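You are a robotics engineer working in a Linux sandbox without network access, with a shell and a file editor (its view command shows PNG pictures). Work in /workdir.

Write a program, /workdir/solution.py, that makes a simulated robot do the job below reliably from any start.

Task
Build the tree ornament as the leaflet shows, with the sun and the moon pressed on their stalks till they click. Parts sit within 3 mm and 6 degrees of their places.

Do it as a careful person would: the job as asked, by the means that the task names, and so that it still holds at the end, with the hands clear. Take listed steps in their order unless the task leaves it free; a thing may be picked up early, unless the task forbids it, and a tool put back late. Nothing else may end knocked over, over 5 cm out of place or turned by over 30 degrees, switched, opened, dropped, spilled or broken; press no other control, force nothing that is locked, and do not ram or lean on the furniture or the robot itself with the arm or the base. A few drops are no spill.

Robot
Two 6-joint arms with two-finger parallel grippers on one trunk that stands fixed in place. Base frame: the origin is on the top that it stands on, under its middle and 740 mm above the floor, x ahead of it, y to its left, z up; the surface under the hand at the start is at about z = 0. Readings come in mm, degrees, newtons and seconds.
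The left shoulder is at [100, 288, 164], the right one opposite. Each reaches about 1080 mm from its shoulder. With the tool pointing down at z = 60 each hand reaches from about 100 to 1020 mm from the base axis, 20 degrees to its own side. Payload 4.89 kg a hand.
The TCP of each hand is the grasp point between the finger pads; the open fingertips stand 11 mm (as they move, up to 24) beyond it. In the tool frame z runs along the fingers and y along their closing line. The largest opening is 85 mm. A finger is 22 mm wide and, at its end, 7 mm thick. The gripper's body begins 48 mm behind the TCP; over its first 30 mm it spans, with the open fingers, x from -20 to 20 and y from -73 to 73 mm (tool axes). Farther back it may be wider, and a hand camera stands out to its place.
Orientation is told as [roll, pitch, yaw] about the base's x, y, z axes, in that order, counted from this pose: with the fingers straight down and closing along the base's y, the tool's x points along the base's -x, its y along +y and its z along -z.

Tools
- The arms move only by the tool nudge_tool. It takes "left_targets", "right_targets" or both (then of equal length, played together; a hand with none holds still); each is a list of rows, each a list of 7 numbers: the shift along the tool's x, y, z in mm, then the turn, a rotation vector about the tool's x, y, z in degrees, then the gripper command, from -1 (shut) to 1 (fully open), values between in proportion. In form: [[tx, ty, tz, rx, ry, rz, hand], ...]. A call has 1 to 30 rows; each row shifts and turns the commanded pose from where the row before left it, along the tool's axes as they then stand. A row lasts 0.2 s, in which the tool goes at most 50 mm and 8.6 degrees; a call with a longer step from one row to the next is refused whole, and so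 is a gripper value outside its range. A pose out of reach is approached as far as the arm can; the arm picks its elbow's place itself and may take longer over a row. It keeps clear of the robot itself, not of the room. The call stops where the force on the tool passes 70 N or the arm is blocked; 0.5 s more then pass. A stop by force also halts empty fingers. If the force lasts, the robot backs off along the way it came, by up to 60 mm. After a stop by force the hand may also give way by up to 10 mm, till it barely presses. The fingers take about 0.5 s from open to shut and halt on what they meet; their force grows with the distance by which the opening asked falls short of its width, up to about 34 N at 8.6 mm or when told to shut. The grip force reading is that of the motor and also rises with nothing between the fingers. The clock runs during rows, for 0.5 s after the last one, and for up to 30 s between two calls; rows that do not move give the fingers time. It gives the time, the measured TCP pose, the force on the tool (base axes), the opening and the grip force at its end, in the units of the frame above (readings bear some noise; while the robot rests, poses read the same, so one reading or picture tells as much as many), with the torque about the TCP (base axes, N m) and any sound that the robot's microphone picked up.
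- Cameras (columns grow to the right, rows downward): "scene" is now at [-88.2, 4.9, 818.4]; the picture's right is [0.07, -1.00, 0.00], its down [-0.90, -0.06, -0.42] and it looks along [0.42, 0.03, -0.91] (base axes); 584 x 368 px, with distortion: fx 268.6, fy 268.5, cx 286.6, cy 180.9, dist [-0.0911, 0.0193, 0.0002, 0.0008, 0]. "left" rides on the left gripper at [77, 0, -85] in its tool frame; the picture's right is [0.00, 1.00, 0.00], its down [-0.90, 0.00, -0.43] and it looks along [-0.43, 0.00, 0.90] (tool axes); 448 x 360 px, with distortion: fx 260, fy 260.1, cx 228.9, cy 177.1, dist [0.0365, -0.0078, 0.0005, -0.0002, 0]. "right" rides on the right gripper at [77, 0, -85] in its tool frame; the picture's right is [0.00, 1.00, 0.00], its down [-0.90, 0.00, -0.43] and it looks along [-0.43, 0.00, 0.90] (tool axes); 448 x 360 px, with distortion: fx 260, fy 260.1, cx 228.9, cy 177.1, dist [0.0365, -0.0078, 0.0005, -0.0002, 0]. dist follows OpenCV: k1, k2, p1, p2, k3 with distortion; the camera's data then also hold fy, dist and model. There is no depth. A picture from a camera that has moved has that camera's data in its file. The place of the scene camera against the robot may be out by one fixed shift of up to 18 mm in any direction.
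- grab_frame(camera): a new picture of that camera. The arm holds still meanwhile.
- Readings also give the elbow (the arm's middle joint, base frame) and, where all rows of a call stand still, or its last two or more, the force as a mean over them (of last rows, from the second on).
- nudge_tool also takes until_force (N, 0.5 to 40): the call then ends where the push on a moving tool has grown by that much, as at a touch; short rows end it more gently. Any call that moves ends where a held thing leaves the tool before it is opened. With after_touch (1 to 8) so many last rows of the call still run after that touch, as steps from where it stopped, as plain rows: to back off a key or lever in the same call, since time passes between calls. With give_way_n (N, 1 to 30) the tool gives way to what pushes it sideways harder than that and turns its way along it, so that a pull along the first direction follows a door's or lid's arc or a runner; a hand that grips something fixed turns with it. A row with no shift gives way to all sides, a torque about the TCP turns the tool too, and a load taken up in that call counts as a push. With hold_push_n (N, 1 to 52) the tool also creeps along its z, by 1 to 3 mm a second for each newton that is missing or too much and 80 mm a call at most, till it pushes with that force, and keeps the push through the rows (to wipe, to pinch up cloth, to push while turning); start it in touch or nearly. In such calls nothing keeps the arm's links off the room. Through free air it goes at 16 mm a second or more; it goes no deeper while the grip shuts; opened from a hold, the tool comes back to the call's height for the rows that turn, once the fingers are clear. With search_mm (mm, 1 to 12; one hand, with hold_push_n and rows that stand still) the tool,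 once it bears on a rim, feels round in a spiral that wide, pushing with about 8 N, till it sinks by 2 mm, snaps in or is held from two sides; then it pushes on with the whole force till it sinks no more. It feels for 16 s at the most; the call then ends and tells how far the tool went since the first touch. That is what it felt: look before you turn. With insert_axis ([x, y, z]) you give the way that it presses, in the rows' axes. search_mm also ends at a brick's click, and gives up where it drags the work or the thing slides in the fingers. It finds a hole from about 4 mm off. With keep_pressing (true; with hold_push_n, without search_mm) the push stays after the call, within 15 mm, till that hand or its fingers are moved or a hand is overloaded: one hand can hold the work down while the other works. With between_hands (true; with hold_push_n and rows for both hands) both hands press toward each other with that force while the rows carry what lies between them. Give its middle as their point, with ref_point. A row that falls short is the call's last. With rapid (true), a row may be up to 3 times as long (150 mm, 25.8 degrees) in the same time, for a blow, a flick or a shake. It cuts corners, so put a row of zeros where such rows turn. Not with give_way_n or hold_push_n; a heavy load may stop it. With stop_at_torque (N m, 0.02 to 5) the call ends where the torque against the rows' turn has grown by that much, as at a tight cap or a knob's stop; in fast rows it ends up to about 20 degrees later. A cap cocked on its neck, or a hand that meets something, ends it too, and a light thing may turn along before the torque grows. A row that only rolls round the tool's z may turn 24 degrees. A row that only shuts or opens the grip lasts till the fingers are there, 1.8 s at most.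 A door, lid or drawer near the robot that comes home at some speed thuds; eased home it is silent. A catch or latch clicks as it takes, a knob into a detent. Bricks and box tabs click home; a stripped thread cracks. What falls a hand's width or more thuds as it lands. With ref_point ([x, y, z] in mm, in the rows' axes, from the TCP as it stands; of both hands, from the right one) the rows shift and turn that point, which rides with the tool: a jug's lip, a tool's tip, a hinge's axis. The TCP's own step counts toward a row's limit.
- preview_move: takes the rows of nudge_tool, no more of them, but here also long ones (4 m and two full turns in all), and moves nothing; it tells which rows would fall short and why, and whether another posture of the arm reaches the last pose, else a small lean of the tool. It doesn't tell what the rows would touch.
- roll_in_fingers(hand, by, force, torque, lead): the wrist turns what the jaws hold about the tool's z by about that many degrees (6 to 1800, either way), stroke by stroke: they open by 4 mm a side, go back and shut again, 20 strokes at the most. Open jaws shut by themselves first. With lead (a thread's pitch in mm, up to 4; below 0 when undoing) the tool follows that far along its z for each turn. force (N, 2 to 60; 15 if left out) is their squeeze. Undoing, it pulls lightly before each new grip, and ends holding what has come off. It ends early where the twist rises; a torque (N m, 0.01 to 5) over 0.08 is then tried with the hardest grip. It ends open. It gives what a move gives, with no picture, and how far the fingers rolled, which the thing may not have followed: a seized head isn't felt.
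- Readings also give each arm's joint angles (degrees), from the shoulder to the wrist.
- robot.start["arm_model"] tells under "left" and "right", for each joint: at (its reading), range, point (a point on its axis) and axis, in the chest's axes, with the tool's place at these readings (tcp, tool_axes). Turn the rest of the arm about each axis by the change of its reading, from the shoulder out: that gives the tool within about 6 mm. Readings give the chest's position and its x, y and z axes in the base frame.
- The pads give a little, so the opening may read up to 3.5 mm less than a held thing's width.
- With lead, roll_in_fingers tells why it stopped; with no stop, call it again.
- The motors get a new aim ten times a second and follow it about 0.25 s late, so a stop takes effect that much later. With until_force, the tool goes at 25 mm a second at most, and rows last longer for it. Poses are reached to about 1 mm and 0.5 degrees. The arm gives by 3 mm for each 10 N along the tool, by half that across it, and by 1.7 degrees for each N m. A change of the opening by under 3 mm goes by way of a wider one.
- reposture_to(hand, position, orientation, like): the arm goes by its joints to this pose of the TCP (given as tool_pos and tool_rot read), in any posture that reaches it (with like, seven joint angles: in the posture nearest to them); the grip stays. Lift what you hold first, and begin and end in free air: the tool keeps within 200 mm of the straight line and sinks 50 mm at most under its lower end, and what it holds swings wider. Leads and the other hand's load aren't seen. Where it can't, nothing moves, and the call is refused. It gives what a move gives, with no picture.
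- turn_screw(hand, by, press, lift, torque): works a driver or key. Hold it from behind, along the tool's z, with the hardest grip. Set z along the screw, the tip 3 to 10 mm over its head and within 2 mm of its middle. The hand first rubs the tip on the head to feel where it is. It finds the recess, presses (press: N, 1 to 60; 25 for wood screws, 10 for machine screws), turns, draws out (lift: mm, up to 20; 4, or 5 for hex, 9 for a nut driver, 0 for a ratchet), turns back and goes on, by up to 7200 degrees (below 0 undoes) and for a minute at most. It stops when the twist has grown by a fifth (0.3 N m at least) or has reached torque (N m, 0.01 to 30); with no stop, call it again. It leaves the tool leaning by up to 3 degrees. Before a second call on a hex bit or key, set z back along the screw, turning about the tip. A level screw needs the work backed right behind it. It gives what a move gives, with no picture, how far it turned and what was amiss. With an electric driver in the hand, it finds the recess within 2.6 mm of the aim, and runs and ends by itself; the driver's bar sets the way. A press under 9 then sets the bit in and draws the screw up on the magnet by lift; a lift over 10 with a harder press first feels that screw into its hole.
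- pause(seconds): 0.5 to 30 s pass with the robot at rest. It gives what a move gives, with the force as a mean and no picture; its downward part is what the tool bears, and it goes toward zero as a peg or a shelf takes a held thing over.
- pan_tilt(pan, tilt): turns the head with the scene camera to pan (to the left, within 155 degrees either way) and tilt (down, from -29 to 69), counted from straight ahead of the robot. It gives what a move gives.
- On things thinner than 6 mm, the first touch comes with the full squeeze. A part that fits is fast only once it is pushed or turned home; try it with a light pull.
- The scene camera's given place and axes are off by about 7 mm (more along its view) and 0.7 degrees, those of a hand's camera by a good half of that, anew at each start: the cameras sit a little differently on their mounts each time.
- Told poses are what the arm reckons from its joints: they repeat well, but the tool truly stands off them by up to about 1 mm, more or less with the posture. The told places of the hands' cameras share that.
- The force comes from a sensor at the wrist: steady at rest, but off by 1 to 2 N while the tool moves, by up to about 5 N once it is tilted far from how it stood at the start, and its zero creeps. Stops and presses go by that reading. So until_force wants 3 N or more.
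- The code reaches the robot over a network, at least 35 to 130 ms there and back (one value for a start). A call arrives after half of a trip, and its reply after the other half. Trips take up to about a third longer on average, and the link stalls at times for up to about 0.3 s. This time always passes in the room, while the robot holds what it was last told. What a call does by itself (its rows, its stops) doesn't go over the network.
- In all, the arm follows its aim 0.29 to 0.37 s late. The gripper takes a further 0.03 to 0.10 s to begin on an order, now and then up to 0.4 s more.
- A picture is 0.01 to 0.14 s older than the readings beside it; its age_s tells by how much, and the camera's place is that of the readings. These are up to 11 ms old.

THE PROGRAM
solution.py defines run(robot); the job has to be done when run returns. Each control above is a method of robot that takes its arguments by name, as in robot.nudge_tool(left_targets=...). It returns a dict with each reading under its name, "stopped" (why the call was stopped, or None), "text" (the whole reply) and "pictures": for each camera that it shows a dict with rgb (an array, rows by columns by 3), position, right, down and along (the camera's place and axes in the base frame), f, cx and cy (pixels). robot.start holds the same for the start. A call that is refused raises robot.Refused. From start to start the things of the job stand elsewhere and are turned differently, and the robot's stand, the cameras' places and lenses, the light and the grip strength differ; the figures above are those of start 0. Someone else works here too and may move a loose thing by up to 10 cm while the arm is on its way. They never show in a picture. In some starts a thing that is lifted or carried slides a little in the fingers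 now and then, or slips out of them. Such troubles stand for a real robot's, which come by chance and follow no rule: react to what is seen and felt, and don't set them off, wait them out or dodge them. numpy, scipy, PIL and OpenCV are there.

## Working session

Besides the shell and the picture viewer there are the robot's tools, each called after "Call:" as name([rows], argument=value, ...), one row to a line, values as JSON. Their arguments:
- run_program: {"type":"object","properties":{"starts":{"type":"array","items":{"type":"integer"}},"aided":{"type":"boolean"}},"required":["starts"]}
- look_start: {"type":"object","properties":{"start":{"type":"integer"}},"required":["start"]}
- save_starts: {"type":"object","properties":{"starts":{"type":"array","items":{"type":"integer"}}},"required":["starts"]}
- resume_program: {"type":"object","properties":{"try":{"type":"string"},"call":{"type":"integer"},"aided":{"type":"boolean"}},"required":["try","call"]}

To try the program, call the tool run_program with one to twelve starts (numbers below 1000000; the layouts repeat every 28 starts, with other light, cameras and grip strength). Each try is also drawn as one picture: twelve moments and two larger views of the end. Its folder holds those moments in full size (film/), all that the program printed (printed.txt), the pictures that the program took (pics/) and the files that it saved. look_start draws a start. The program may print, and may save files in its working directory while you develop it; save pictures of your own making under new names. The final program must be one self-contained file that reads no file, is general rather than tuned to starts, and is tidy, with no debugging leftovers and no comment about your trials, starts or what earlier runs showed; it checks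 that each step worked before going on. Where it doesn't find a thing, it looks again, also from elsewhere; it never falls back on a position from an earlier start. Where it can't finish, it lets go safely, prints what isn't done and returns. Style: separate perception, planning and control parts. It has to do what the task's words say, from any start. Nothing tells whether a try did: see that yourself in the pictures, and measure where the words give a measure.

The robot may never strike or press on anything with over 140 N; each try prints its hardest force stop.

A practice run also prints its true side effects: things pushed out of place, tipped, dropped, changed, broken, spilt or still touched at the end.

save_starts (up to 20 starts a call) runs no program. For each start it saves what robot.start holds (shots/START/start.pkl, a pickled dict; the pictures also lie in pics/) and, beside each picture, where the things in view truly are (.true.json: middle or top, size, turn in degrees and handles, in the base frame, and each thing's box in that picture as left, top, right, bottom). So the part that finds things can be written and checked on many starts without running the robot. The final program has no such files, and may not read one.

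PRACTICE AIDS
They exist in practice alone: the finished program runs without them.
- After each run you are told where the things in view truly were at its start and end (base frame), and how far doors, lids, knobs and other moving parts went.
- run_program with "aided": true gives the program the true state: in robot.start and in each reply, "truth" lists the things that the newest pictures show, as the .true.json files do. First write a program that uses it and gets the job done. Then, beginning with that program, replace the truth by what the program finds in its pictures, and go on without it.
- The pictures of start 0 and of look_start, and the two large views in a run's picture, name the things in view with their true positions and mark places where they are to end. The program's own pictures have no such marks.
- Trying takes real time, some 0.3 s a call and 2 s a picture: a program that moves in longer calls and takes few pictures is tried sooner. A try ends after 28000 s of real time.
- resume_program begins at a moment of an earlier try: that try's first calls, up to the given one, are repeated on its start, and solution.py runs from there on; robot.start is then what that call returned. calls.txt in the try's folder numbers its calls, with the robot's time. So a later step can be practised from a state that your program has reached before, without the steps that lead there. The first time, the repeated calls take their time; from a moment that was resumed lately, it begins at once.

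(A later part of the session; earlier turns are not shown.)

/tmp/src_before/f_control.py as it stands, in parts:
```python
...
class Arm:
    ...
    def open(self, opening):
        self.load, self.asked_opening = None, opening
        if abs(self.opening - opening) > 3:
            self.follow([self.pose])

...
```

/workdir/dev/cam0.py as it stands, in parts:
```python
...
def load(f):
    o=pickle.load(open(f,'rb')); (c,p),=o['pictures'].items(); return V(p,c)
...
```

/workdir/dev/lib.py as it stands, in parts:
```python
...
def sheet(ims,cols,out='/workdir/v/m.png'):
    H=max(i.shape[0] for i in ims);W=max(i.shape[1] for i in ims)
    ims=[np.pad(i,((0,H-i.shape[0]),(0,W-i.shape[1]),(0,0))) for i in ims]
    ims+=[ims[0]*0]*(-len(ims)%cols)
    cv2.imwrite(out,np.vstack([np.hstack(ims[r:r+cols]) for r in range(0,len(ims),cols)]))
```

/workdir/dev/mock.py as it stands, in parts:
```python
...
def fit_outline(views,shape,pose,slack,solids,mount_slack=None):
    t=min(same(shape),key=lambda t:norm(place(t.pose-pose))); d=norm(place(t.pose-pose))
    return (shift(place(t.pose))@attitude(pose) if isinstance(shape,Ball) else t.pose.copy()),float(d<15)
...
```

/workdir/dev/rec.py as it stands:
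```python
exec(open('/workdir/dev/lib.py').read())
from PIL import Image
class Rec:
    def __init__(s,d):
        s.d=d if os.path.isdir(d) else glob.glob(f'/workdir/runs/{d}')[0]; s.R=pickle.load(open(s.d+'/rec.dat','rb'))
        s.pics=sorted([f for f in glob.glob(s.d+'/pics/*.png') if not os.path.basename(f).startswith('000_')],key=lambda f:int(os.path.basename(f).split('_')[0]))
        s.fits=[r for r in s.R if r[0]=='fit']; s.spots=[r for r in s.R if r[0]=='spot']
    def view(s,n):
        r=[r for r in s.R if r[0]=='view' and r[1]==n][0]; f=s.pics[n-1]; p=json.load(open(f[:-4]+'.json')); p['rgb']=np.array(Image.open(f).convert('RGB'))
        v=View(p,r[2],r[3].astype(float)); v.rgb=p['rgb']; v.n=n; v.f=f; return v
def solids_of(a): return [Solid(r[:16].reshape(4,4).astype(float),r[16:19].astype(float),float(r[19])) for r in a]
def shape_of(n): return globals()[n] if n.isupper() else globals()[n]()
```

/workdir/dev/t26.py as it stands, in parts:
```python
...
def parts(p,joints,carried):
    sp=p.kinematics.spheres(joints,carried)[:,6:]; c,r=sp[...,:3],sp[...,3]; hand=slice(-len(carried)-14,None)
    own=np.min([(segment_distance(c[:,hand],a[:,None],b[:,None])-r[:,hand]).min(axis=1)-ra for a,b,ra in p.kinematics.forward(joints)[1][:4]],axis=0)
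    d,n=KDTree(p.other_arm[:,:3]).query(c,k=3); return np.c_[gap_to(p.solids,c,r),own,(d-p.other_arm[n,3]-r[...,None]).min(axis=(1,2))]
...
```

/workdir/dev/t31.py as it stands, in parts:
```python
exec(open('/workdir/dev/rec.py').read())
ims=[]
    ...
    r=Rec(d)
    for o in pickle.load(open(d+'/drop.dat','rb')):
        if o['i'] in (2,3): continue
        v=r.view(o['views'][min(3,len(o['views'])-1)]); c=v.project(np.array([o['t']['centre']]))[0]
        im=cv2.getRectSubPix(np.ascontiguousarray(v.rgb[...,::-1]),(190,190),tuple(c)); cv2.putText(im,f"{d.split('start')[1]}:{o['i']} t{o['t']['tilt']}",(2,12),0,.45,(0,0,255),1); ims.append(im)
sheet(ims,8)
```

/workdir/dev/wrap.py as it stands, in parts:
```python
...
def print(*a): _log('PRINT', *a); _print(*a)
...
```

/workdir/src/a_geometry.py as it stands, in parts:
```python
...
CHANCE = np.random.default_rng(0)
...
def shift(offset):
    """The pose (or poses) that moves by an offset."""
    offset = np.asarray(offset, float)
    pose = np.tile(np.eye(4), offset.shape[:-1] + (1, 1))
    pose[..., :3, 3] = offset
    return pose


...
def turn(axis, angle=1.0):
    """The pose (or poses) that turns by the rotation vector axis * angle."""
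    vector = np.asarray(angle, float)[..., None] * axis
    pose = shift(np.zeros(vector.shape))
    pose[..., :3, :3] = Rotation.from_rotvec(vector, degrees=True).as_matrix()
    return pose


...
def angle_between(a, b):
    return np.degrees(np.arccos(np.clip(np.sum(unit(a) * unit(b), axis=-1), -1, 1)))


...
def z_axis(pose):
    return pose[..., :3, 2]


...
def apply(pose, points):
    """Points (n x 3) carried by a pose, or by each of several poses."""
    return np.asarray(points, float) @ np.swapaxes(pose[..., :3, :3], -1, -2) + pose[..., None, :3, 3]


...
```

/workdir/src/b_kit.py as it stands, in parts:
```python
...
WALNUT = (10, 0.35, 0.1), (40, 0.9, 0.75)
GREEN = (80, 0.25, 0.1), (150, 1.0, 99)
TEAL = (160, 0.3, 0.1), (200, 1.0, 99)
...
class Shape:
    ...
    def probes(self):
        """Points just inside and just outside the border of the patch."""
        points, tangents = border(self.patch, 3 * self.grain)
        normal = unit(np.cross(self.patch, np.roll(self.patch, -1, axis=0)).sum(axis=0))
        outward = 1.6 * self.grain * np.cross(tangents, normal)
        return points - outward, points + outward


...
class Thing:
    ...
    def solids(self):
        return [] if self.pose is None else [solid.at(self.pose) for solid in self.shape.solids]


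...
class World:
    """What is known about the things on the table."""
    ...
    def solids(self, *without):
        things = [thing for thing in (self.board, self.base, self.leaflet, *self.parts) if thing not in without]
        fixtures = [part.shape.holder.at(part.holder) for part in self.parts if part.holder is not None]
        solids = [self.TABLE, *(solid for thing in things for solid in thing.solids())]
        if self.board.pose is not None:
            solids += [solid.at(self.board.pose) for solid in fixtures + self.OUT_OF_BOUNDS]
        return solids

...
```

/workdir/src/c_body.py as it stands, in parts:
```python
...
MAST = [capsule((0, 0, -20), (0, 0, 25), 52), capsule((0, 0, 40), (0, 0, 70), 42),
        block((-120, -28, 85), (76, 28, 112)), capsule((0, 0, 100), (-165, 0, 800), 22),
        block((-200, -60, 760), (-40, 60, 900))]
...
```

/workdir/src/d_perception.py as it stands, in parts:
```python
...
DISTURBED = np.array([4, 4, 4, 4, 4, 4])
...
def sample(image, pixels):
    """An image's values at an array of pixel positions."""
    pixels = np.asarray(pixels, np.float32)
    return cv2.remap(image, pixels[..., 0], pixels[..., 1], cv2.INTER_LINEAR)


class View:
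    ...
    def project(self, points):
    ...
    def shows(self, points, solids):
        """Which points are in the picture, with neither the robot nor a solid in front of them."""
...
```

```bash
cd /workdir && cat dev/mock.py dev/mocks.sh dev/sum.py dev/lg.sh; tail -80 solution.py
```

```text
# kinematic mock: planning feasibility with perfect perception
exec(open('/workdir/dev/lib.py').read())
import traceback
class Mock:
    class Refused(Exception): pass
    def __init__(s,n,jitter=0):
        s.start=pickle.load(open(f'/workdir/shots/{n}/start.pkl','rb')); T=truth(n); s.w=w=World(); s.t=0; s.pics=0; s.ev=[]; s.rng=rng=np.random.default_rng(n+100*jitter)
        w.board.pose=w.base.pose=shift(T['B']); L=T['ornament leaflet']; w.leaflet.pose=shift((*L['centre'][:2],0))@turn(Z,L['yaw']+90)@shift(-92*X); w.move(w.board,w.board.pose)
        for p in w.parts:
            if p.pose is None:
                t=T['orange sun ball' if p.name=='sun' else 'white moon ball']; c=np.array(t['centre'],float); tl=t['tilt']; c[2]-=(tl<20)
                while jitter:
                    c=np.array(t['centre'])+np.r_[rng.uniform(-80,80,2),0]; tl=rng.choice([0,90,130,170]); c[2]=w.ground(c)+(p.shape.radius if tl else p.shape.flat)
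                    if gap_to(w.solids()+MAST,c[None]+6*Z,p.shape.radius)>1 and min(norm((c-k.shoulder)[:2]) for k in KIN.values())>120: break
                p.pose=shift(c)@turn(Z,rng.uniform(0,360))@turn(Y,tl if tl>20 else 0)
        s.T={h:Arm(s,h).pose for h in HANDS}; s.op={h:85. for h in HANDS}; s.held={}
    def rep(s,stopped=None,text=''):
        o=dict(stopped=stopped,text=text,time=s.t)
        for h in HANDS:
            o[h+'_tool_pos']=place(s.T[h]).copy(); o[h+'_tool_rot']=Rotation.from_matrix((s.T[h]@POINTING_DOWN)[:3,:3]).as_euler('xyz',degrees=True); o[h+'_opening']=s.op[h]; o[h+'_ft_force']=[0,0,0]
        return o
    def pan_tilt(s,**k): return s.rep()
    def pause(s,seconds): s.t+=seconds; return s.rep()
    def nudge_tool(s,**k):
        h='left' if 'left_targets' in k else 'right'; s.t+=.6; rows=k[h+'_targets']; assert 0<len(rows)<=30
        for r in np.array(rows):
            assert norm(r[:3])<=50 and norm(r[3:6])<=8.6 and abs(r[6])<=1,r
            s.t+=max(.2,norm(r[:3])/25 if 'until_force' in k else 0); s.T[h]=s.T[h]@shift(r[:3])@turn(r[3:6]); op=(r[6]+1)*42.5
            if op<1 and h not in s.held and s.op[h]>1:
                s.op[h]=0
                for p in s.w.parts:
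                    if gap_to(p.solids(),apply(s.T[h],[20*Z]),0)<4:
                        g=inv(s.T[h])@p.pose; s.held[h]=p,g; s.op[h]=24 if isinstance(p.shape,Half) and abs(g[1,0])<.5 else p.shape.width; s.ev.append(f'{p.name[0]}{p.name.split()[-1][0] if " " not in p.name else p.name.split()[1][0]}:{h[0]}{tilt(s.T[h]):.0f}'); break
            elif op>=1:
                s.op[h]=op
                if h in s.held:
                    p,g=s.held.pop(h); s.ev[-1]+=f'>{tilt(s.T[h]):.0f}'
                    if isinstance(p.shape,Ball) and p.pose[2,2]>.86: p.pose=shift(place(p.pose))
            if h in s.held:
                p,g=s.held[h]; p.pose=s.T[h]@g; d=place(p.pose-s.w.base.pose@p.seat)
                if p.name in getattr(s,'drop',()) and s.rng.random()<.07:
                    s.drop=(); s.held.pop(h); s.op[h]=0; c0=place(p.pose).copy(); sc=10
                    while True:
                        sc+=1; c=c0+s.rng.normal(size=3)*sc; c[2]=s.w.ground(c); p.pose=shift(c)@turn(Z,s.rng.uniform(0,360))@p.shape.lying; P=apply(p.pose,p.shape.spheres[:,:3])
                        if gap_to(s.w.solids(p)+MAST,P,0)>2.5 and np.ptp(s.w.ground(P))<2: break
                    s.ev.append(f'DROP{(c-place(s.w.board.pose)).round()}'); return s.rep('left')
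                if k.get('until_force')==4:
                    P=apply(p.pose,p.shape.spheres[:,:3]); lo=(P[:,2]-(p.shape.radius-1 if isinstance(p.shape,Ball) else 0)-s.w.ground(P)).min()
                    if lo<0: s.T[h]=raised(s.T[h],-lo); p.pose=s.T[h]@g; return s.rep('force')
                if 'until_force' in k and norm(d[:2])<2 and d[2]<0:
                    s.T[h]=raised(s.T[h],-d[2]); p.pose=s.T[h]@g; return s.rep('force','snap' if isinstance(p.shape,Ball) else '')
        return s.rep()
class FV:
    def __init__(s,eye): s.eye=eye; s.mount=np.eye(4)
    def visible_outline(s,*a): return [np.zeros(40)]
def _view(self,c): R.pics+=1; return FV(np.array([-88,0,818.]) if c=='scene' else apply(R.T[c],[CAMERA_PLACE])[0])
Rig.view=_view
def same(shape): return [t for t in (R.w.board,R.w.base,R.w.leaflet,*R.w.parts) if t.shape is shape or type(t.shape) is type(shape) and not isinstance(shape,Piece)]
def fit_outline(views,shape,pose,slack,solids,mount_slack=None):
    t=min(same(shape),key=lambda t:norm(place(t.pose-pose))); d=norm(place(t.pose-pose))
    return (shift(place(t.pose))@attitude(pose) if isinstance(shape,Ball) else t.pose.copy()),float(d<15)
def spot(view,shape,solids,surface=None,yaws=None): return [shift(place(t.pose)) if isinstance(shape,Ball) else t.pose for t in same(shape) if not isinstance(shape,(Half,Stalk)) or t.pose[2,2]<.5]
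def find_socket(views,ball,centre,solids):
    d=-z_axis(same(ball)[0].pose)
    if any(p.shape is ball and abs(g[1,2])>.75 for p,g in R.held.values()): return None
    if R.held: R.ev[-1]+='I'
    return d if any(unit(v.eye-centre)@d>.45 for v in views) else None
if __name__=='__main__':
    jit=int(sys.argv[1]); drop=sys.argv[2]
    for n in map(int,sys.argv[3:]):
        R=Mock(n,jit); t0=time.time()
        if drop!='-': R.drop=(R.w.parts[int(R.rng.integers(10)) if drop=='r' else int(drop)].name,)
        out=[]; import builtins
        print=lambda *a: out.append(' '.join(map(str,a)))
        try: run(R)
        except Exception: out.append(' '.join(traceback.format_exc().split())[-220:])
        print=builtins.print
        print(n,f'sim {R.t:.0f} cpu {time.time()-t0:.0f} pics {R.pics}',*[e for e in R.ev if not e.endswith(('l0>0','r0>0'))],*dict.fromkeys(o for o in out if 'is built' not in o),flush=True)
#!/bin/bash
# mocks.sh jitter drop starts...
export OMP_NUM_THREADS=1 OPENBLAS_NUM_THREADS=1
j=$1; d=$2; shift; shift; a=("$@"); h=$(( (${#a[@]}+1)/2 ))
python dev/mock.py $j $d ${a[@]:0:$h} > /tmp/a.txt & python dev/mock.py $j $d ${a[@]:$h} > /tmp/b.txt; wait; cat /tmp/a.txt /tmp/b.txt | sed 's/Not done.*//; s/Trying again: //g; s/the [a-z]* has to be taken another way.//g; s/ [sl]s:[lr]12>12//' | cut -c1-300
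import sys,glob,re,numpy as np
np.set_printoptions(precision=1,suppress=True)
num=lambda s:np.array([float(x) for x in s.split()])
for d in sorted(sum((glob.glob(f'/workdir/runs/{a}*') for a in sys.argv[1:]),[]),key=lambda d:(d.split('_')[0],int(d.split('start')[-1].split('_')[0]))):
    L=open(d+'/log.txt').read().split('\n'); out=[]; last=None; fmax=0; amin=1; emax=0
    for l in L:
        k=l.split(' ')[0]
        m=re.search(r' F \[(.*?)\] op',l)
        if m:
            fmax=max(fmax,np.linalg.norm(num(m[1]))); e=re.search(r'op \S+ \S+ (.*?) \[.*ERR \[(.*?)\] ttilt (\d+)',l)
            if e:
                v=num(e[2])
                if np.linalg.norm(v)-(last[1] if last and last[0]==e[1] else 0)>2.5 and np.linalg.norm(v)<60: out.append(f'{k}:slide({e[1]} {v} {l.split()[3].split(".",1)[-1]})')
                if np.linalg.norm(v)<60: last=e[1],np.linalg.norm(v)
            if 'feel_for' in l: out.append(f'{k}:search')
            for w in ('leant','blocked','passed its limit','thud','out of reach','left the'):
                if w in l: out.append(f'{k}:{w.upper()}')
        if 'PRINT' in l and 'is built' not in l: out.append(k+':'+l.split('PRINT ')[1].replace('Trying again: the ','')[:70])
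        m=re.search(r'FIT (\S+) .* agree (\S+)',l)
        if m and float(m[2])<.58 and m[1]!='Board': out.append(f'{k}:fit({m[1]} {m[2]})')
        m=re.search(r'SEEN (.*?) \[.*ERR \[(.*?)\]',l)
        if m and (np.linalg.norm(num(m[2])[:2])>1.6 or abs(num(m[2])[2])>2.5): out.append(f'{k}:err({m[1]} {num(m[2])})')
        if 'Error' in l: out.append(l)
    print(d.split('/')[-1],' '.join(L[-2].split()),'OK' if any('is built' in l for l in L) else 'FAIL',f'F{fmax:.0f}',*out[:22])
#!/bin/bash
# lg.sh run from to
awk -v a=$2 -v b=$3 '$1>=a && $1<=b' /workdir/runs/$1/log.txt | grep -v "look_round\|park.travel\|\.look" | sed 's/hardest press.*//; s/  */ /g; s/deliver\.//; s/mount\.//; s/stopped in row//' | cut -c1-${4:-200}
    c = apply(thing.pose, [m])[0]; T = [t for t in _S['truth'] if t['name'].startswith(_NAMES[thing.name])]
    s = f'{thing.name} {c} tilt {angle_between(z_axis(thing.pose), Z):.1f}'
    if T: t = min(T, key=lambda t: norm(t['centre'] - c)); s += f" ERR {c - t['centre']} ttilt {t['tilt']}"
    return s
class _Robot:
    def __init__(s, r): s.r = r; s.start = r.start; s.Refused = r.Refused
    def __getattr__(s, name):
        def call(**k):
            o = getattr(s.r, name)(**k); _S['k'] += 1; _S['t'] = o.get('time', _S['t']); _S['truth'] = o.get('truth', _S['truth']); _S['o'] = o
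            if name == 'grab_frame': _S['pic'] += 1
            return o
        return call
_read = Arm._read
def _r(self, o):
    _read(self, o)
    if o is not _S.get('o'): return
    h = self.hand; st = [f.name for f in _tb.extract_stack()[-6:-2] if not f.name.startswith('_')]
    ex = ' '.join(l for l in o['text'].split('\n') if not l.startswith(('time', 'left_', 'right_', 'chest', 'head', 'left joints', 'right joints')))
    ex = _re.sub(r'\((left|right) hand\): |; the commanded pose.*', '', ex).replace('the force on the tool changed by as much as was asked', 'TOUCH')
    if self.load: self.load.pose = self.pose @ self.grip
    _log(h[0], '.'.join(st[-3:]), place(self.pose), 'F', np.array(o[h + '_ft_force']), 'op', o[h + '_opening'], o[h + '_grip_force'], _vs(self.load) if self.load else '', ex)
Arm._read = _r
_vi = View.__init__
def _v(self, picture, mount, spheres): _vi(self, picture, mount, spheres); self.n = _S['pic']; _REC.append(('view', self.n, mount, spheres.astype(np.float32)))
View.__init__ = _v
def _sol(solids): return np.array([np.r_[s.pose.ravel(), s.half, s.radius] for s in solids], np.float32)
def _nm(shape): return next((k for k, v in globals().items() if v is shape), type(shape).__name__)
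_fit = fit_outline
def fit_outline(views, shape, pose, slack, solids, mount_slack=FIXED):
    _REC.append(('fit', _S['k'], [v.n for v in views], _nm(shape), pose, slack, _sol(solids), mount_slack, _S['truth']))
    p, a = _fit(views, shape, pose, slack, solids, mount_slack)
    _log('FIT', _nm(shape), [v.n for v in views], f'agree {a:.2f} moved', place(p - pose), rotation_vector(p @ inv(pose)), *(['mount', place(views[0].mount), rotation_vector(views[0].mount)] if np.any(mount_slack) else []))
    return p, a
_ref = Surveyor.refine
def _rf(self, thing, *a, **k): r = _ref(self, thing, *a, **k); _log('SEEN', _vs(thing)); return r
Surveyor.refine = _rf
_spot = spot
def spot(view, shape, solids, *a, **k):
    r = _spot(view, shape, solids, *a, **k); _REC.append(('spot', _S['k'], view.n, _nm(shape), view.mount, _sol(solids))); _log('SPOT', _nm(shape), view.n, *[place(p).round() for p in r]); return r
_sock = find_socket
def find_socket(*a):
    r = _sock(*a); _log('SOCKET', None if r is None else f'{angle_between(r, -Z):.0f}'); return r
_run = run
def run(robot):
    try: _run(_Robot(robot))
    except Exception: _log(_tb.format_exc()); raise
    finally: _log('CPU', round(_t.process_time())); _p.dump(_REC, open('rec.dat', 'wb'))

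def _run(robot):
    b=Builder(robot); w=b.world; S=b.surveyor; rig=b.rig; S.survey(); OUT=[]; Builder.ATTEMPTS=1
    rng=np.random.default_rng(1+int(abs(robot.start['pictures']['scene']['f']*1e4+robot.start['pictures']['scene']['cx']*1e3)))
    needs={7:4,8:6,9:5}
    for i,part in enumerate(w.parts):
      try:
        if i in (2,3): continue
        can=i not in needs or w.parts[needs[i]].stands_in is w.base
        if can and rng.random()<(.5 if i<2 else .25 if i<7 else 0): b.mount(part); continue
        S.visit(part); arm=b.pick(part); tool=rig.planner(arm).placement(part.shape,arm.grip,w.seat(part))
        if tool is None: tool=shift(place(w.seat(part)))@attitude(arm.pose)
        P=rig.planner(arm).route(raised(tool,part.shape.depth+HOVER),arm.carried())[:27]; k=int(rng.integers(2,len(P)))
        P=np.vstack([P,[P[-1]]*3])[:k+2]; st=inv([arm.pose,*P[:-1]])@P; arm.asked_opening=arm.load_width+6
        cmd=np.where(np.arange(len(P))<k,-1,2*arm.asked_opening/85-1); arm.load=None; part.pose=None
        arm._read(robot.nudge_tool(**{arm.hand+'_targets':np.c_[place(st),rotation_vector(st),cmd].tolist()})); lost=place(P[k-1])
        robot.pause(seconds=3); arm.rise(40); V=[]; TT=[]
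        def rnd(c,slant,dist,n,sp):
            D=bearing(np.arange(0,360,15),slant)
            for _ in range(n):
                V.append(rig.look(arm,c[None],D,dist)); a=angle_between(D,V[-1].eye-c); D=D[a>max(sp,a.min())]; TT.extend(_S['truth'])
                if not len(D): break
        rnd(lost*(1,1,0)+50*Z,35,300,4,35); far=[v.n for v in V]
        known=[apply(p.pose,[p.shape.middle])[0] for p in w.parts if p.pose is not None]+[o['t']['centre'] for o in OUT]
        T=[t for t in TT if t['name'].startswith(_NAMES[part.name]) and min(norm(np.array(known)-t['centre'],axis=1))>6]
        if not T: _log('DROP',part.name,'UNSEEN',lost); continue
        t=T[0]; c=np.array(t['centre']); _log('DROP',part.name,k,'off',round(norm((c-lost)[:2])),'at',(c-place(w.board.pose)).round(),'tilt',t['tilt'])
        OUT.append(dict(i=i,t=t,lost=lost,poses=[x.pose for x in (w.board,w.base,w.leaflet,*w.parts)],far=far,near=[]))
        V.clear(); rnd(c+5*Z,40,220,3,50); OUT[-1]['near']=[v.n for v in V]
        if t['foot_top_z'][1]>75: World.OUT_OF_BOUNDS.append(block((*(c-place(w.board.pose))[:2]-3,t['foot_top_z'][1]-30),(*(c-place(w.board.pose))[:2]+3,t['foot_top_z'][1])))
      except Setback as e: _log('ERR',part.name,e)
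      finally: _p.dump(OUT,open('drop.dat','wb'))
      if any(a.load for a in rig.arms): b.clear_hands()
```

```bash
cd /workdir && grep -h "DROP\|ERR [a-z]" runs/017*/log.txt | cut -c1-150; cat > dev/t32.py <<'E'
exec(open('/workdir/dev/rec.py').read())
ims=[]
for d in sorted(glob.glob('runs/017*')):
    r=Rec(d)
    for o in pickle.load(open(d+'/drop.dat','rb')):
        if not o['near']: continue
        v=r.view(o['near'][0]); c=v.project(np.array([o['t']['centre']]))[0]
        im=cv2.getRectSubPix(np.ascontiguousarray(v.rgb[...,::-1]),(190,190),tuple(c)); cv2.putText(im,f"{d.split('start')[1]}:{o['i']} t{o['t']['tilt']}",(2,12),0,.45,(0,0,255),1); ims.append(im)
print(o['t'])
sheet(ims,8)
E
export OMP_NUM_THREADS=1; python dev/t32.py
```

```text
55 90s DROP short stalk 12 off 49 at [ 35. -88.  46.] tilt 90
117 202s DROP short wooden half 4 off 45 at [11. 85. 43.] tilt 90
168 299s ERR left wooden half the left wooden half could not be seated
199 358s DROP teal resin half 9 off 80 at [10.  7. 43.] tilt 90
235 419s DROP left resin half 12 off 98 at [-102.   63.   31.] tilt 105
270 474s DROP right resin half 2 off 7 at [  89. -192.   84.] tilt 0
80 131s DROP long stalk 2 off 3 at [ -30. -288.  102.] tilt 0
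116 193s DROP short wooden half 3 off 43 at [  5. 109.  43.] tilt 90
151 243s DROP right wooden half 2 off 91 at [ 53. 215.  33.] tilt 108
186 293s DROP left wooden half 5 off 60 at [-70.  99.  39.] tilt 116
222 352s DROP teal resin half 2 off 37 at [ -36. -187.   28.] tilt 74
257 416s DROP left resin half 13 off 70 at [-25. 155.  40.] tilt 113
292 474s DROP right resin half 11 off 5 at [  -7. -103.   98.] tilt 0
80 128s DROP long stalk 5 off 85 at [  89. -142.   22.] tilt 90
140 227s DROP right wooden half 2 off 57 at [ 78. 153.  19.] tilt 90
172 273s DROP left wooden half 2 off 55 at [ -0. 155.  40.] tilt 89
208 334s DROP teal resin half 2 off 37 at [ -36. -185.   28.] tilt 74
243 389s DROP left resin half 14 off 2 at [-14.  88.  98.] tilt 0
278 444s DROP right resin half 10 off 6 at [  -3. -102.   98.] tilt 0
80 133s DROP long stalk 6 off 93 at [ 97. -86.  21.] tilt 90
142 244s DROP right wooden half 6 off 167 at [-158.  -25.   13.] tilt 79
178 301s DROP left wooden half 2 off 44 at [  9. 152.  39.] tilt 88
214 364s DROP teal resin half 6 off 49 at [ -76. -156.   36.] tilt 101
249 420s DROP left resin half 10 off 70 at [ 22. 101.  46.] tilt 86
284 474s DROP right resin half 5 off 2 at [  61. -153.   73.] tilt 0
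55 92s DROP short stalk 6 off 63 at [46. 89. 47.] tilt 90
91 151s DROP long stalk 3 off 81 at [  62. -217.   22.] tilt 89
127 212s DROP short wooden half 3 off 44 at [  2. 102.  50.] tilt 82
162 264s DROP right wooden half 2 off 88 at [ 49. 220.  37.] tilt 73
197 316s DROP left wooden half 2 off 42 at [ 10. 150.  43.] tilt 74
233 380s DROP teal resin half 6 off 2 at [ -43. -122.   81.] tilt 0
268 432s DROP left resin half 4 off 68 at [ 87. -84.  35.] tilt 105
303 489s DROP right resin half 11 off 66 at [-10. -32.  44.] tilt 90
55 91s DROP short stalk 7 off 7 at [ 34. 123.  91.] tilt 0
116 194s DROP short wooden half 2 off 85 at [12. 86. 42.] tilt 90
151 249s DROP right wooden half 6 off 57 at [-74.  18.  37.] tilt 114
186 304s DROP left wooden half 5 off 63 at [-56. 158.  32.] tilt 97
222 370s DROP teal resin half 3 off 68 at [ -41. -231.   35.] tilt 107
257 427s DROP left resin half 11 off 3 at [ 1. 53. 97.] tilt 0
292 482s DROP right resin half 8 off 2 at [  26. -122.   97.] tilt 0
55 92s DROP short stalk 10 off 52 at [ 17. -60.  46.] tilt 90
91 153s DROP long stalk 2 off 96 at [-122. -310.   24.] tilt 100
151 268s DROP right wooden half 7 off 59 at [-63. -60.  43.] tilt 121
186 323s DROP left wooden half 2 off 41 at [ 11. 157.  40.] tilt 88
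223 393s DROP teal resin half 4 off 70 at [ -26. -218.   36.] tilt 107
258 448s DROP left resin half 2 off 18 at [  20. -148.   69.] tilt 37
293 500s DROP right resin half 2 off 74 at [  37. -242.   24.] tilt 92
{'name': 'green resin tree half', 'centre': [323.0, -273.0, 24.0], 'size': [66.0, 6.0, 115.0], 'yaw': -27.0, 'tilt': 92, 'foot_top_z': [10.0, 39.0]}
```

View /workdir/v/m.png

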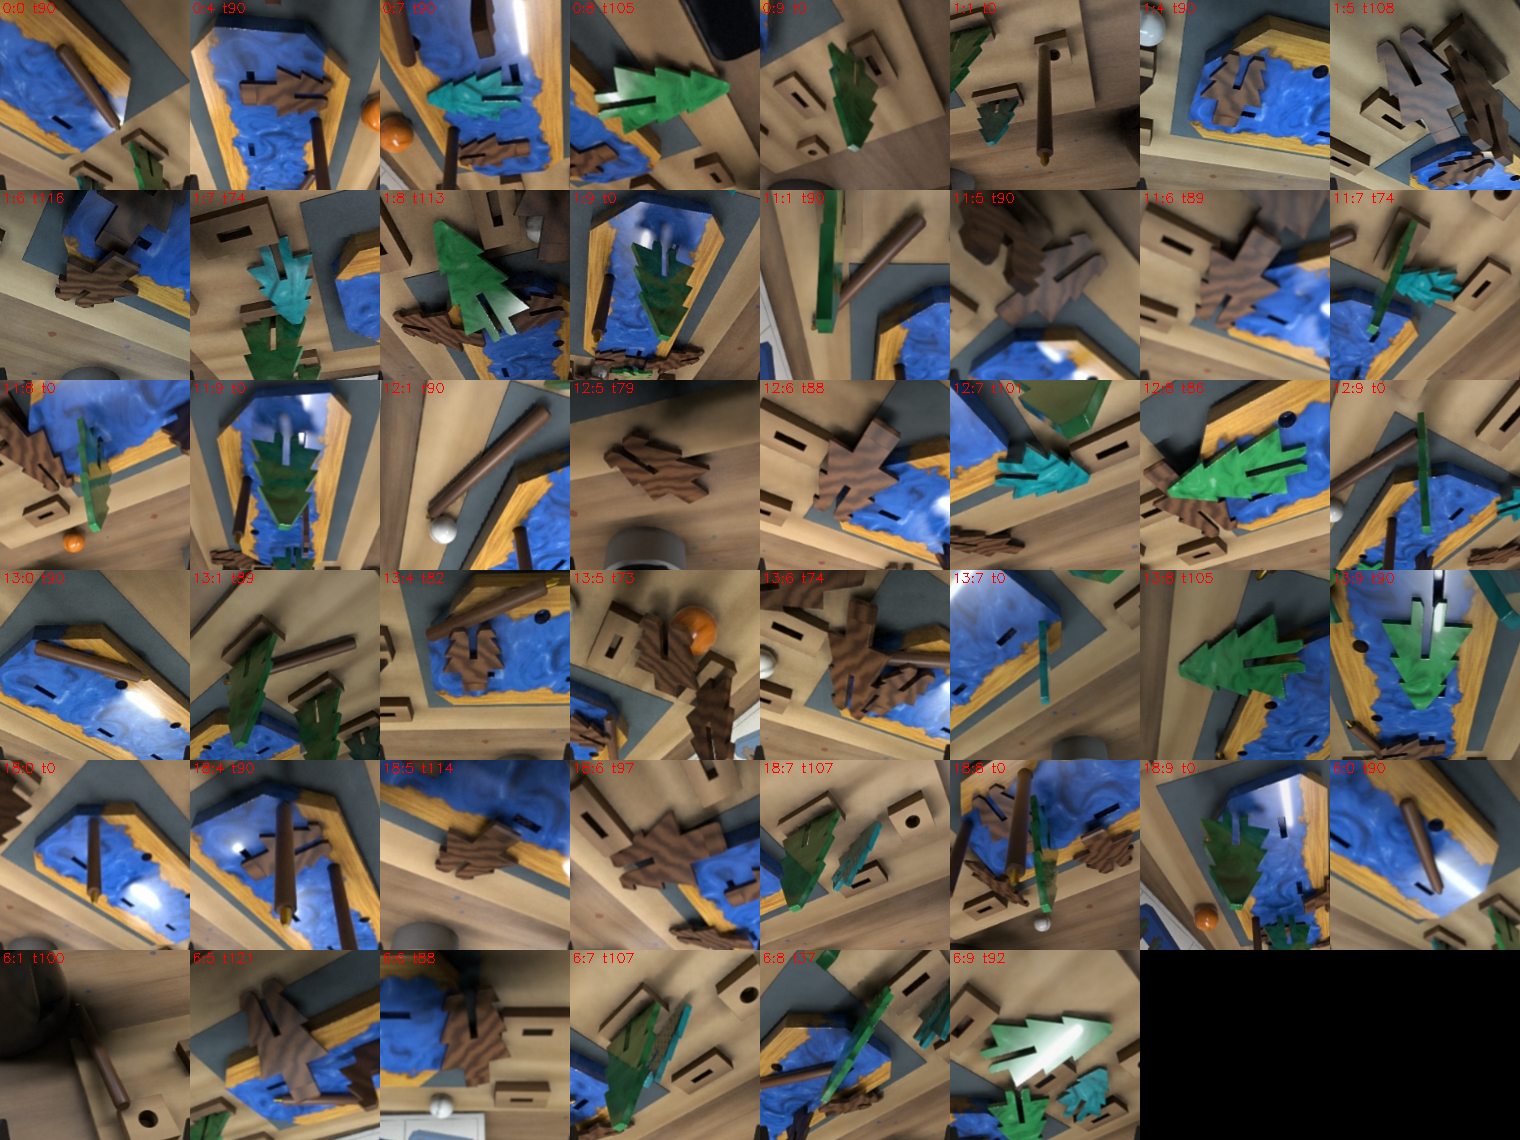

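```bash
cd /workdir && cat > dev/t33.py <<'E'
exec(open('/workdir/dev/rec.py').read())
ims=[]
for d in sorted(glob.glob('runs/017*')):
    r=Rec(d)
    for o in pickle.load(open(d+'/drop.dat','rb')):
        key=f"{d.split('start')[1]}:{o['i']}"
        if key not in ('0:4','1:5','11:1','11:6','12:5','13:5','18:6','6:1'): continue
        v=r.view(o['far'][0]); im=np.ascontiguousarray(v.rgb[...,::-1]); cv2.putText(im,key,(2,12),0,.45,(0,0,255),1)
        h=cv2.cvtColor(cv2.GaussianBlur(v.image,(0,0),1.5),cv2.COLOR_RGB2HSV)[...,0]; h=(h+180)%360-180
        m=cv2.applyColorMap(np.uint8(np.clip((h-5)/40,0,1)*255),cv2.COLORMAP_JET); m[(h<-20)|(h>60)]=0
        ims+=[cv2.resize(x,None,fx=.8,fy=.8) for x in (im,m)]
sheet(ims,4)
E
export OMP_NUM_THREADS=1; python dev/t33.py
```

```text
(no output)
```

View /workdir/v/m.png

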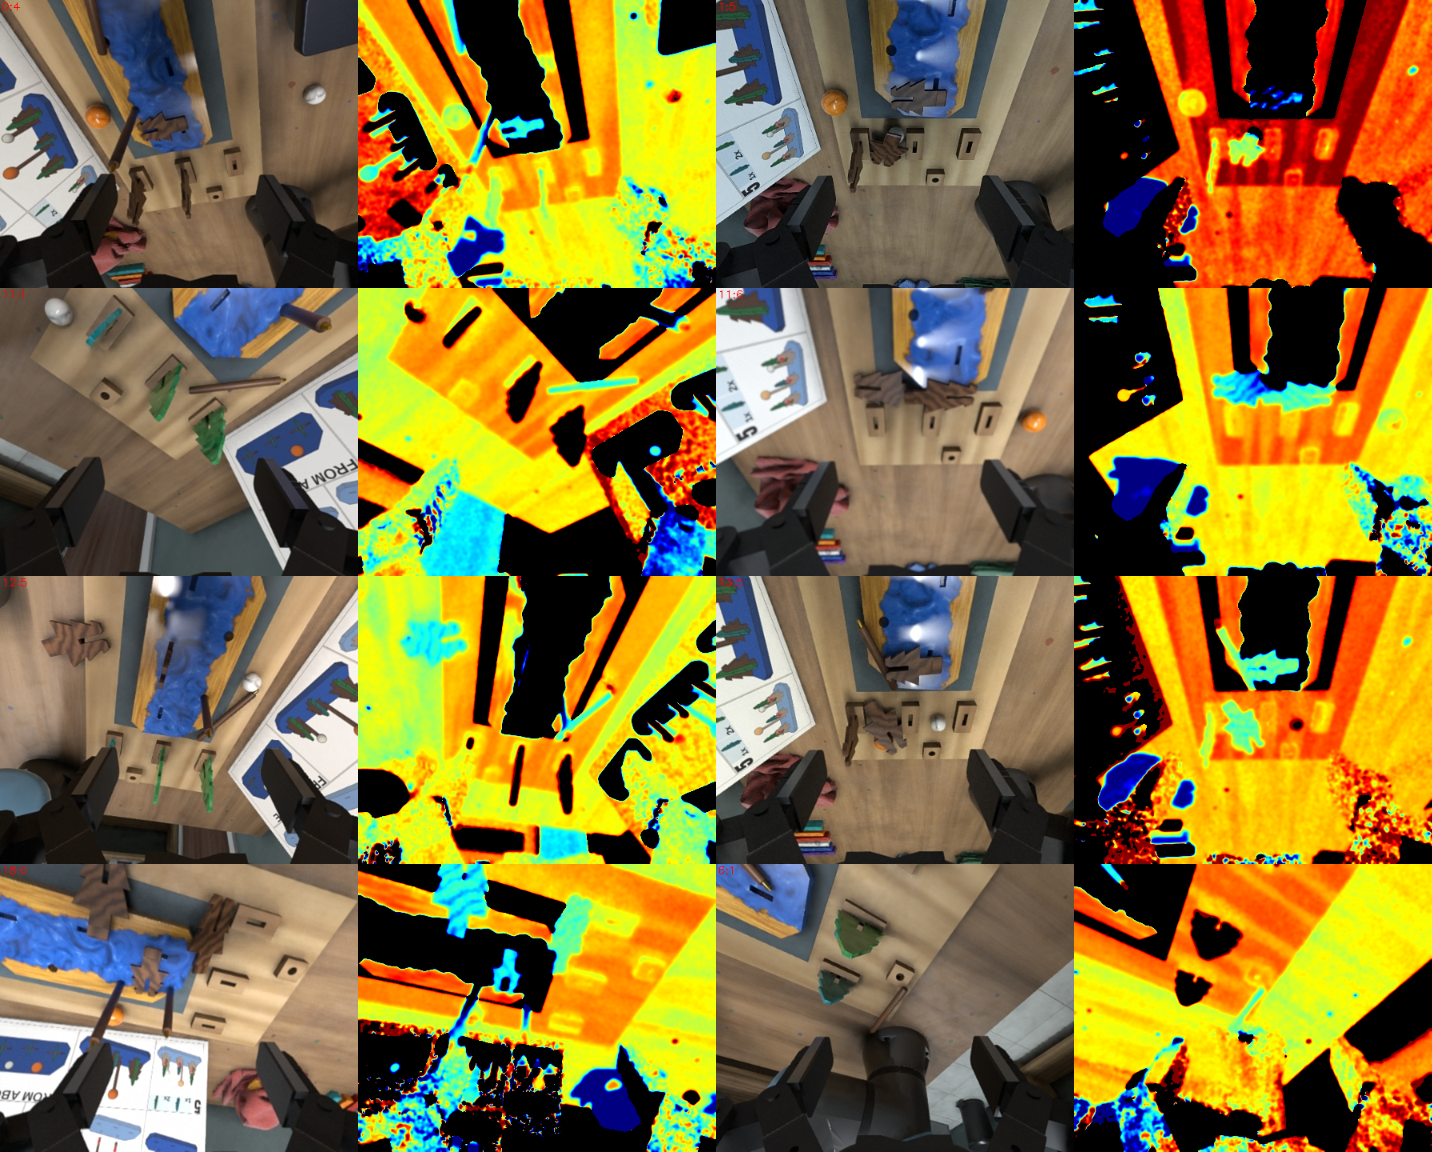

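```bash
cd /workdir && cat > dev/t34.py <<'E'
exec(open('/workdir/dev/rec.py').read())
from scipy.ndimage import map_coordinates
def coloured(self, colour):
    hsv = cv2.cvtColor(cv2.GaussianBlur(self.image,(0,0),1), cv2.COLOR_RGB2HSV)
    hue=hsv[...,0]
    hue[:] = (hue + 33 - np.median(hue[(hue>15)&(hue<55)]) + 40) % 360 - 40
    hsv[..., 2] /= np.median(hsv[..., 2])
    if colour is WALNUT: colour=(-20,.1,.1),(27,1,1.4)
    if colour is GREEN: colour=(60,.15,.1),(155,1,99)
    if colour is TEAL: colour=(150,.3,.1),(205,1,99)
    return np.float32(np.all((hsv >= colour[0]) & (hsv <= colour[1]), axis=2))
def locate(views, shape, centre, solids):
    step=3.
    corner=centre*(1,1,0)-(200,200,0)
    cells=np.indices((134,134,64))
    points=corner+step*cells.reshape(3,-1).T
    votes=np.array([sample(coloured(v,shape.colour),v.project(points).reshape(134,-1,2)).ravel() for v in views])
    live=votes.sum(axis=0)>1.2
    shown=np.array([v.shows(points[live],solids) for v in views])
    vol=np.zeros(len(points)); vol[live]=(np.sum(votes[:,live]*shown,axis=0)/np.maximum(shown.sum(axis=0),2.5))**2
    seeds=points[vol>.6]
    if len(seeds)==0: return None,0
    inner,outer=shape.probes(); probes=np.vstack([inner,outer])-shape.middle; w=np.repeat([1,-.8],len(inner))/len(inner)
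    vol=vol.reshape(cells.shape[1:])
    def score(P): return map_coordinates(vol,np.moveaxis((apply(P,probes)-corner)/step,-1,0),order=1)@w
    poses=shift(CHANCE.choice(seeds,4000))@turn(Rotation.random(4000,CHANCE).as_rotvec(degrees=True)); scores=score(poses)
    for spread in np.geomspace(10,.5,150):
        ch=CHANCE.normal(size=(2,len(poses),3))*spread
        trials=poses@shift(.6*ch[0])@turn(2*ch[1]); s=score(trials); b=s>scores; poses[b]=trials[b]; scores[b]=s[b]
        k=np.argsort(-scores)[:int(.975*len(poses))]; poses,scores=poses[k],scores[k]
    return poses[0]@shift(-shape.middle),scores[0]
ims=[]
for d in sorted(glob.glob('runs/017*'))[int(sys.argv[1])::2]:
    r=Rec(d); prev={}
    for o in pickle.load(open(d+'/drop.dat','rb')):
        key=f"{d.split('start')[1]}:{o['i']}"; w=World()
        for x,p in zip((w.board,w.base,w.leaflet,*w.parts),o['poses']): x.pose=p
        for i,p in prev.items(): w.parts[i].pose=p
        part=w.parts[o['i']]; V=[r.view(n) for n in o['far']]; t0=time.time(); sol=w.solids(part)+MAST; sh=part.shape
        p,s=locate(V,sh,o['lost'],sol)
        if p is None: print(key,'none'); continue
        N=[r.view(n) for n in o['near']]; dt=time.time()-t0
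        q,a=fit_outline(N,sh,p,DISTURBED,sol)
        e=lambda p:f"{apply(p,[sh.middle])[0]-o['t']['centre']} {angle_between(z_axis(p),Z)-o['t']['tilt']:.0f}"
        np.set_printoptions(precision=1); print(key,o['t']['tilt'],f'{dt:.0f}s {s:.2f}',e(p),f'| {a:.2f}',e(q),f'face {angle_between(q[:3,0],Z):.0f}',flush=True); prev[o['i']]=q
    pickle.dump(prev,open(d+'/located.dat','wb'))
E
export OMP_NUM_THREADS=1; python dev/t34.py 0 > /tmp/a.txt 2>&1 & python dev/t34.py 1 >/tmp/b.txt 2>&1; wait; cat /tmp/a.txt /tmp/b.txt
```

```text
0:0 90 1s 0.99 [ 2.4 10.1 -0.7] 0 | 0.57 [ 2.5  6.5 -1.3] 3 face 25
0:4 90 2s 0.84 [-0.7  1.3 -0.8] 0 | 0.87 [-0.8  1.4 -0.3] -1 face 2
0:7 90 1s 0.82 [-0.5  1.5  3.2] -2 | 0.88 [0.5 0.7 0.6] -0 face 0
0:8 105 2s 0.79 [-0.1  0.6  3. ] -2 | 0.78 [-0.3  0.9 -0. ] -0 face 17
0:9 0 2s 0.72 [-0.7  0.6 -0. ] 1 | 0.81 [ 0.1  0.5 -0.3] 0 face 90
11:1 90 1s 0.95 [-7.9 -8.7  0.9] -1 | 0.65 [-1.1 -5.  -2.6] -0 face 147
11:5 90 2s 0.86 [0.7 0.1 1.4] 4 | 0.74 [-0.8 -0.4  0.6] -0 face 1
11:6 89 3s 0.75 [ 76.2  -2.4 -15.8] 2 | 0.64 [ 77.1  -2.3 -20.3] 1 face 179
11:7 74 1s 0.48 [-2.3  2.4  1.6] -6 | 0.84 [-0.5  0.1  0.2] 0 face 16
11:8 0 1s 0.18 [ 2.4 -2.4  7.5] 7 | 0.79 [-0.8 -0.5 -0.4] 0 face 90
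11:9 0 2s 0.30 [-1.1 -1.7  2.7] 1 | 0.45 [-1.  -0.4 -0.5] 1 face 89
13:0 90 2s 0.98 [-0.7  3.1 -0.4] 1 | 0.77 [ 0.9  0.2 -0.7] 0 face 15
13:1 89 1s 0.90 [-0.9 -2.3  0.7] -2 | 0.81 [ 0.5 -1.1 -2.1] -1 face 34
13:4 82 2s 0.83 [ 0.5  0.9 -0.3] -1 | 0.82 [ 0.6  1.  -0.7] 0 face 171
13:5 73 3s 0.82 [ 1.2 -0.  -0.8] -1 | 0.53 [ 0.4 -0.8  0.6] -1 face 36
13:6 74 3s 0.68 [38.9 68.2 -0.6] -2 | 0.68 [39.9 70.3 -6.8] -0 face 30
13:7 0 1s 0.54 [ 1.3 -0.1 -1. ] 1 | 0.57 [-0.  -0.1 -0.6] 1 face 90
13:8 105 2s 0.74 [ 0.9  0.  -1.5] 1 | 0.84 [ 0.2 -0.3 -0.4] 0 face 142
13:9 90 2s 0.91 [ 0.6  0.1 -0.1] 2 | 0.87 [ 0.3  0.3 -0.6] -0 face 1
6:0 90 1s 0.98 [5.5 7.5 1.9] 0 | 0.61 [2.8 3.1 1. ] 0 face 150
6:1 100 1s 0.79 [-2.5 -1.1 -0.3] -0 | 0.78 [-0.1 -0.7 -1.4] 1 face 29
6:5 121 2s 0.84 [ 1.  -0.7  2.3] 0 | 0.68 [ 0.7 -0.8  1.4] 0 face 149
6:6 88 2s 0.80 [1.7 0.5 0.8] 1 | 0.80 [ 1.3 -0.3  0.7] 0 face 13
6:7 107 1s 0.35 [-0.8  1.   3.8] 1 | 0.81 [ 0.4  0.  -0.2] -1 face 90
6:8 37 2s 0.57 [ 1.4 -3.6  0. ] -1 | 0.57 [ 1.  -0.4 -2.5] 1 face 105
6:9 92 2s 0.79 [0.3 0.6 3.8] -0 | 0.82 [-0.1 -0.2 -0.1] 1 face 16
1:1 0 2s 0.43 [  76.1 -193.2   16.7] 172 | 0.27 [  87.1 -182.3   30.2] 171 face 94
1:4 90 2s 0.44 [-1.2  1.5  1.2] 1 | 0.83 [-0.6  1.4 -0.3] -0 face 1
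1:5 108 3s 0.91 [0.2 0.5 2.2] 1 | 0.74 [ 0.5  0.3 -0.1] -0 face 18
1:6 116 3s 0.88 [1.  2.1 1.9] 0 | 0.70 [0.9 1.1 0.3] -1 face 25
1:7 74 1s 0.51 [-0.3 -0.1 -3.6] 1 | 0.86 [ 0.3  0.9 -0.4] 0 face 16
1:8 113 2s 0.79 [-0.1  0.5  2.4] -3 | 0.83 [-0.   0.5 -0.6] 0 face 23
1:9 0 1s 0.25 [0.5 0.3 2.5] 2 | 0.85 [ 0.3  1.2 -1.1] 0 face 90
12:1 90 1s 1.00 [-3.6 -7.8 -0.1] 1 | 0.62 [ -0.6 -10.7  -2.9] -0 face 18
12:5 79 2s 0.78 [-0.6  0.1  2.6] 0 | 0.75 [-0.6 -0.2 -0.1] -0 face 167
12:6 88 3s 0.79 [ 0.3 -0.3 -0.3] 1 | 0.64 [-0.3 -0.   0.3] -0 face 168
12:7 101 1s 0.59 [0.9 0.1 0.6] 1 | 0.86 [-0.4  0.1 -0.4] 0 face 169
12:8 86 2s 0.93 [ 0.6 -0.3  2.9] -2 | 0.83 [ 0.4 -0.2  0.5] -0 face 4
12:9 0 2s 0.60 [ 0.1 -0.4 -1. ] 2 | 0.70 [-0.  -0.3 -0. ] 0 face 90
18:0 0 1s 0.52 [106.  141.   58.6] 54 | 0.43 [ 85.3 135.4  51.8] 71 face 154
18:4 90 2s 0.80 [-0.2  0.2  0.6] 2 | 0.76 [-0.8  0.6  0.8] -0 face 0
18:5 114 2s 0.68 [0.7 0.8 2.2] 2 | 0.71 [0.7 0.5 0.9] -0 face 156
18:6 97 3s 0.58 [ -18.4 -137.6   10.3] 18 | 0.82 [ -17.5 -139.5    5.9] 17 face 24
18:7 107 1s 0.36 [-1.6 -1.   3.6] -3 | 0.79 [-0.5 -0.8  0.7] -1 face 90
18:8 0 2s 0.31 [-2.   3.5  5.9] 4 | 0.83 [-0.6 -0.5 -0.5] 0 face 90
18:9 0 2s 0.36 [-0.8 -2.7  4.7] 4 | 0.48 [-1.4 -0.5 -0.8] 1 face 91
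```

```bash
cd /workdir && cat > dev/t35.py <<'E'
exec(open('/workdir/dev/t34.py').read().split('ims=[]')[0])
ims=[]
for d in sorted(glob.glob('runs/017*')):
    r=Rec(d)
    for o in pickle.load(open(d+'/drop.dat','rb')):
        key=f"{d.split('start')[1]}:{o['i']}"
        if key not in ('1:1','18:0','11:8','1:9','1:4','6:7','11:7','18:9'): continue
        for n in o['far']:
            v=r.view(n); c=tuple(v.project(np.array([o['t']['centre']]))[0]); im=cv2.getRectSubPix(np.ascontiguousarray(v.rgb[...,::-1]),(150,140),c); cv2.putText(im,key,(2,12),0,.45,(0,0,255),1)
            m=cv2.getRectSubPix(coloured(v,World().parts[o['i']].shape.colour),(150,140),c)
            ims+=[im,np.uint8(255*m)[...,None].repeat(3,2)]
sheet(ims,8)
E
export OMP_NUM_THREADS=1; python dev/t35.py
```

```text
(no output)
```

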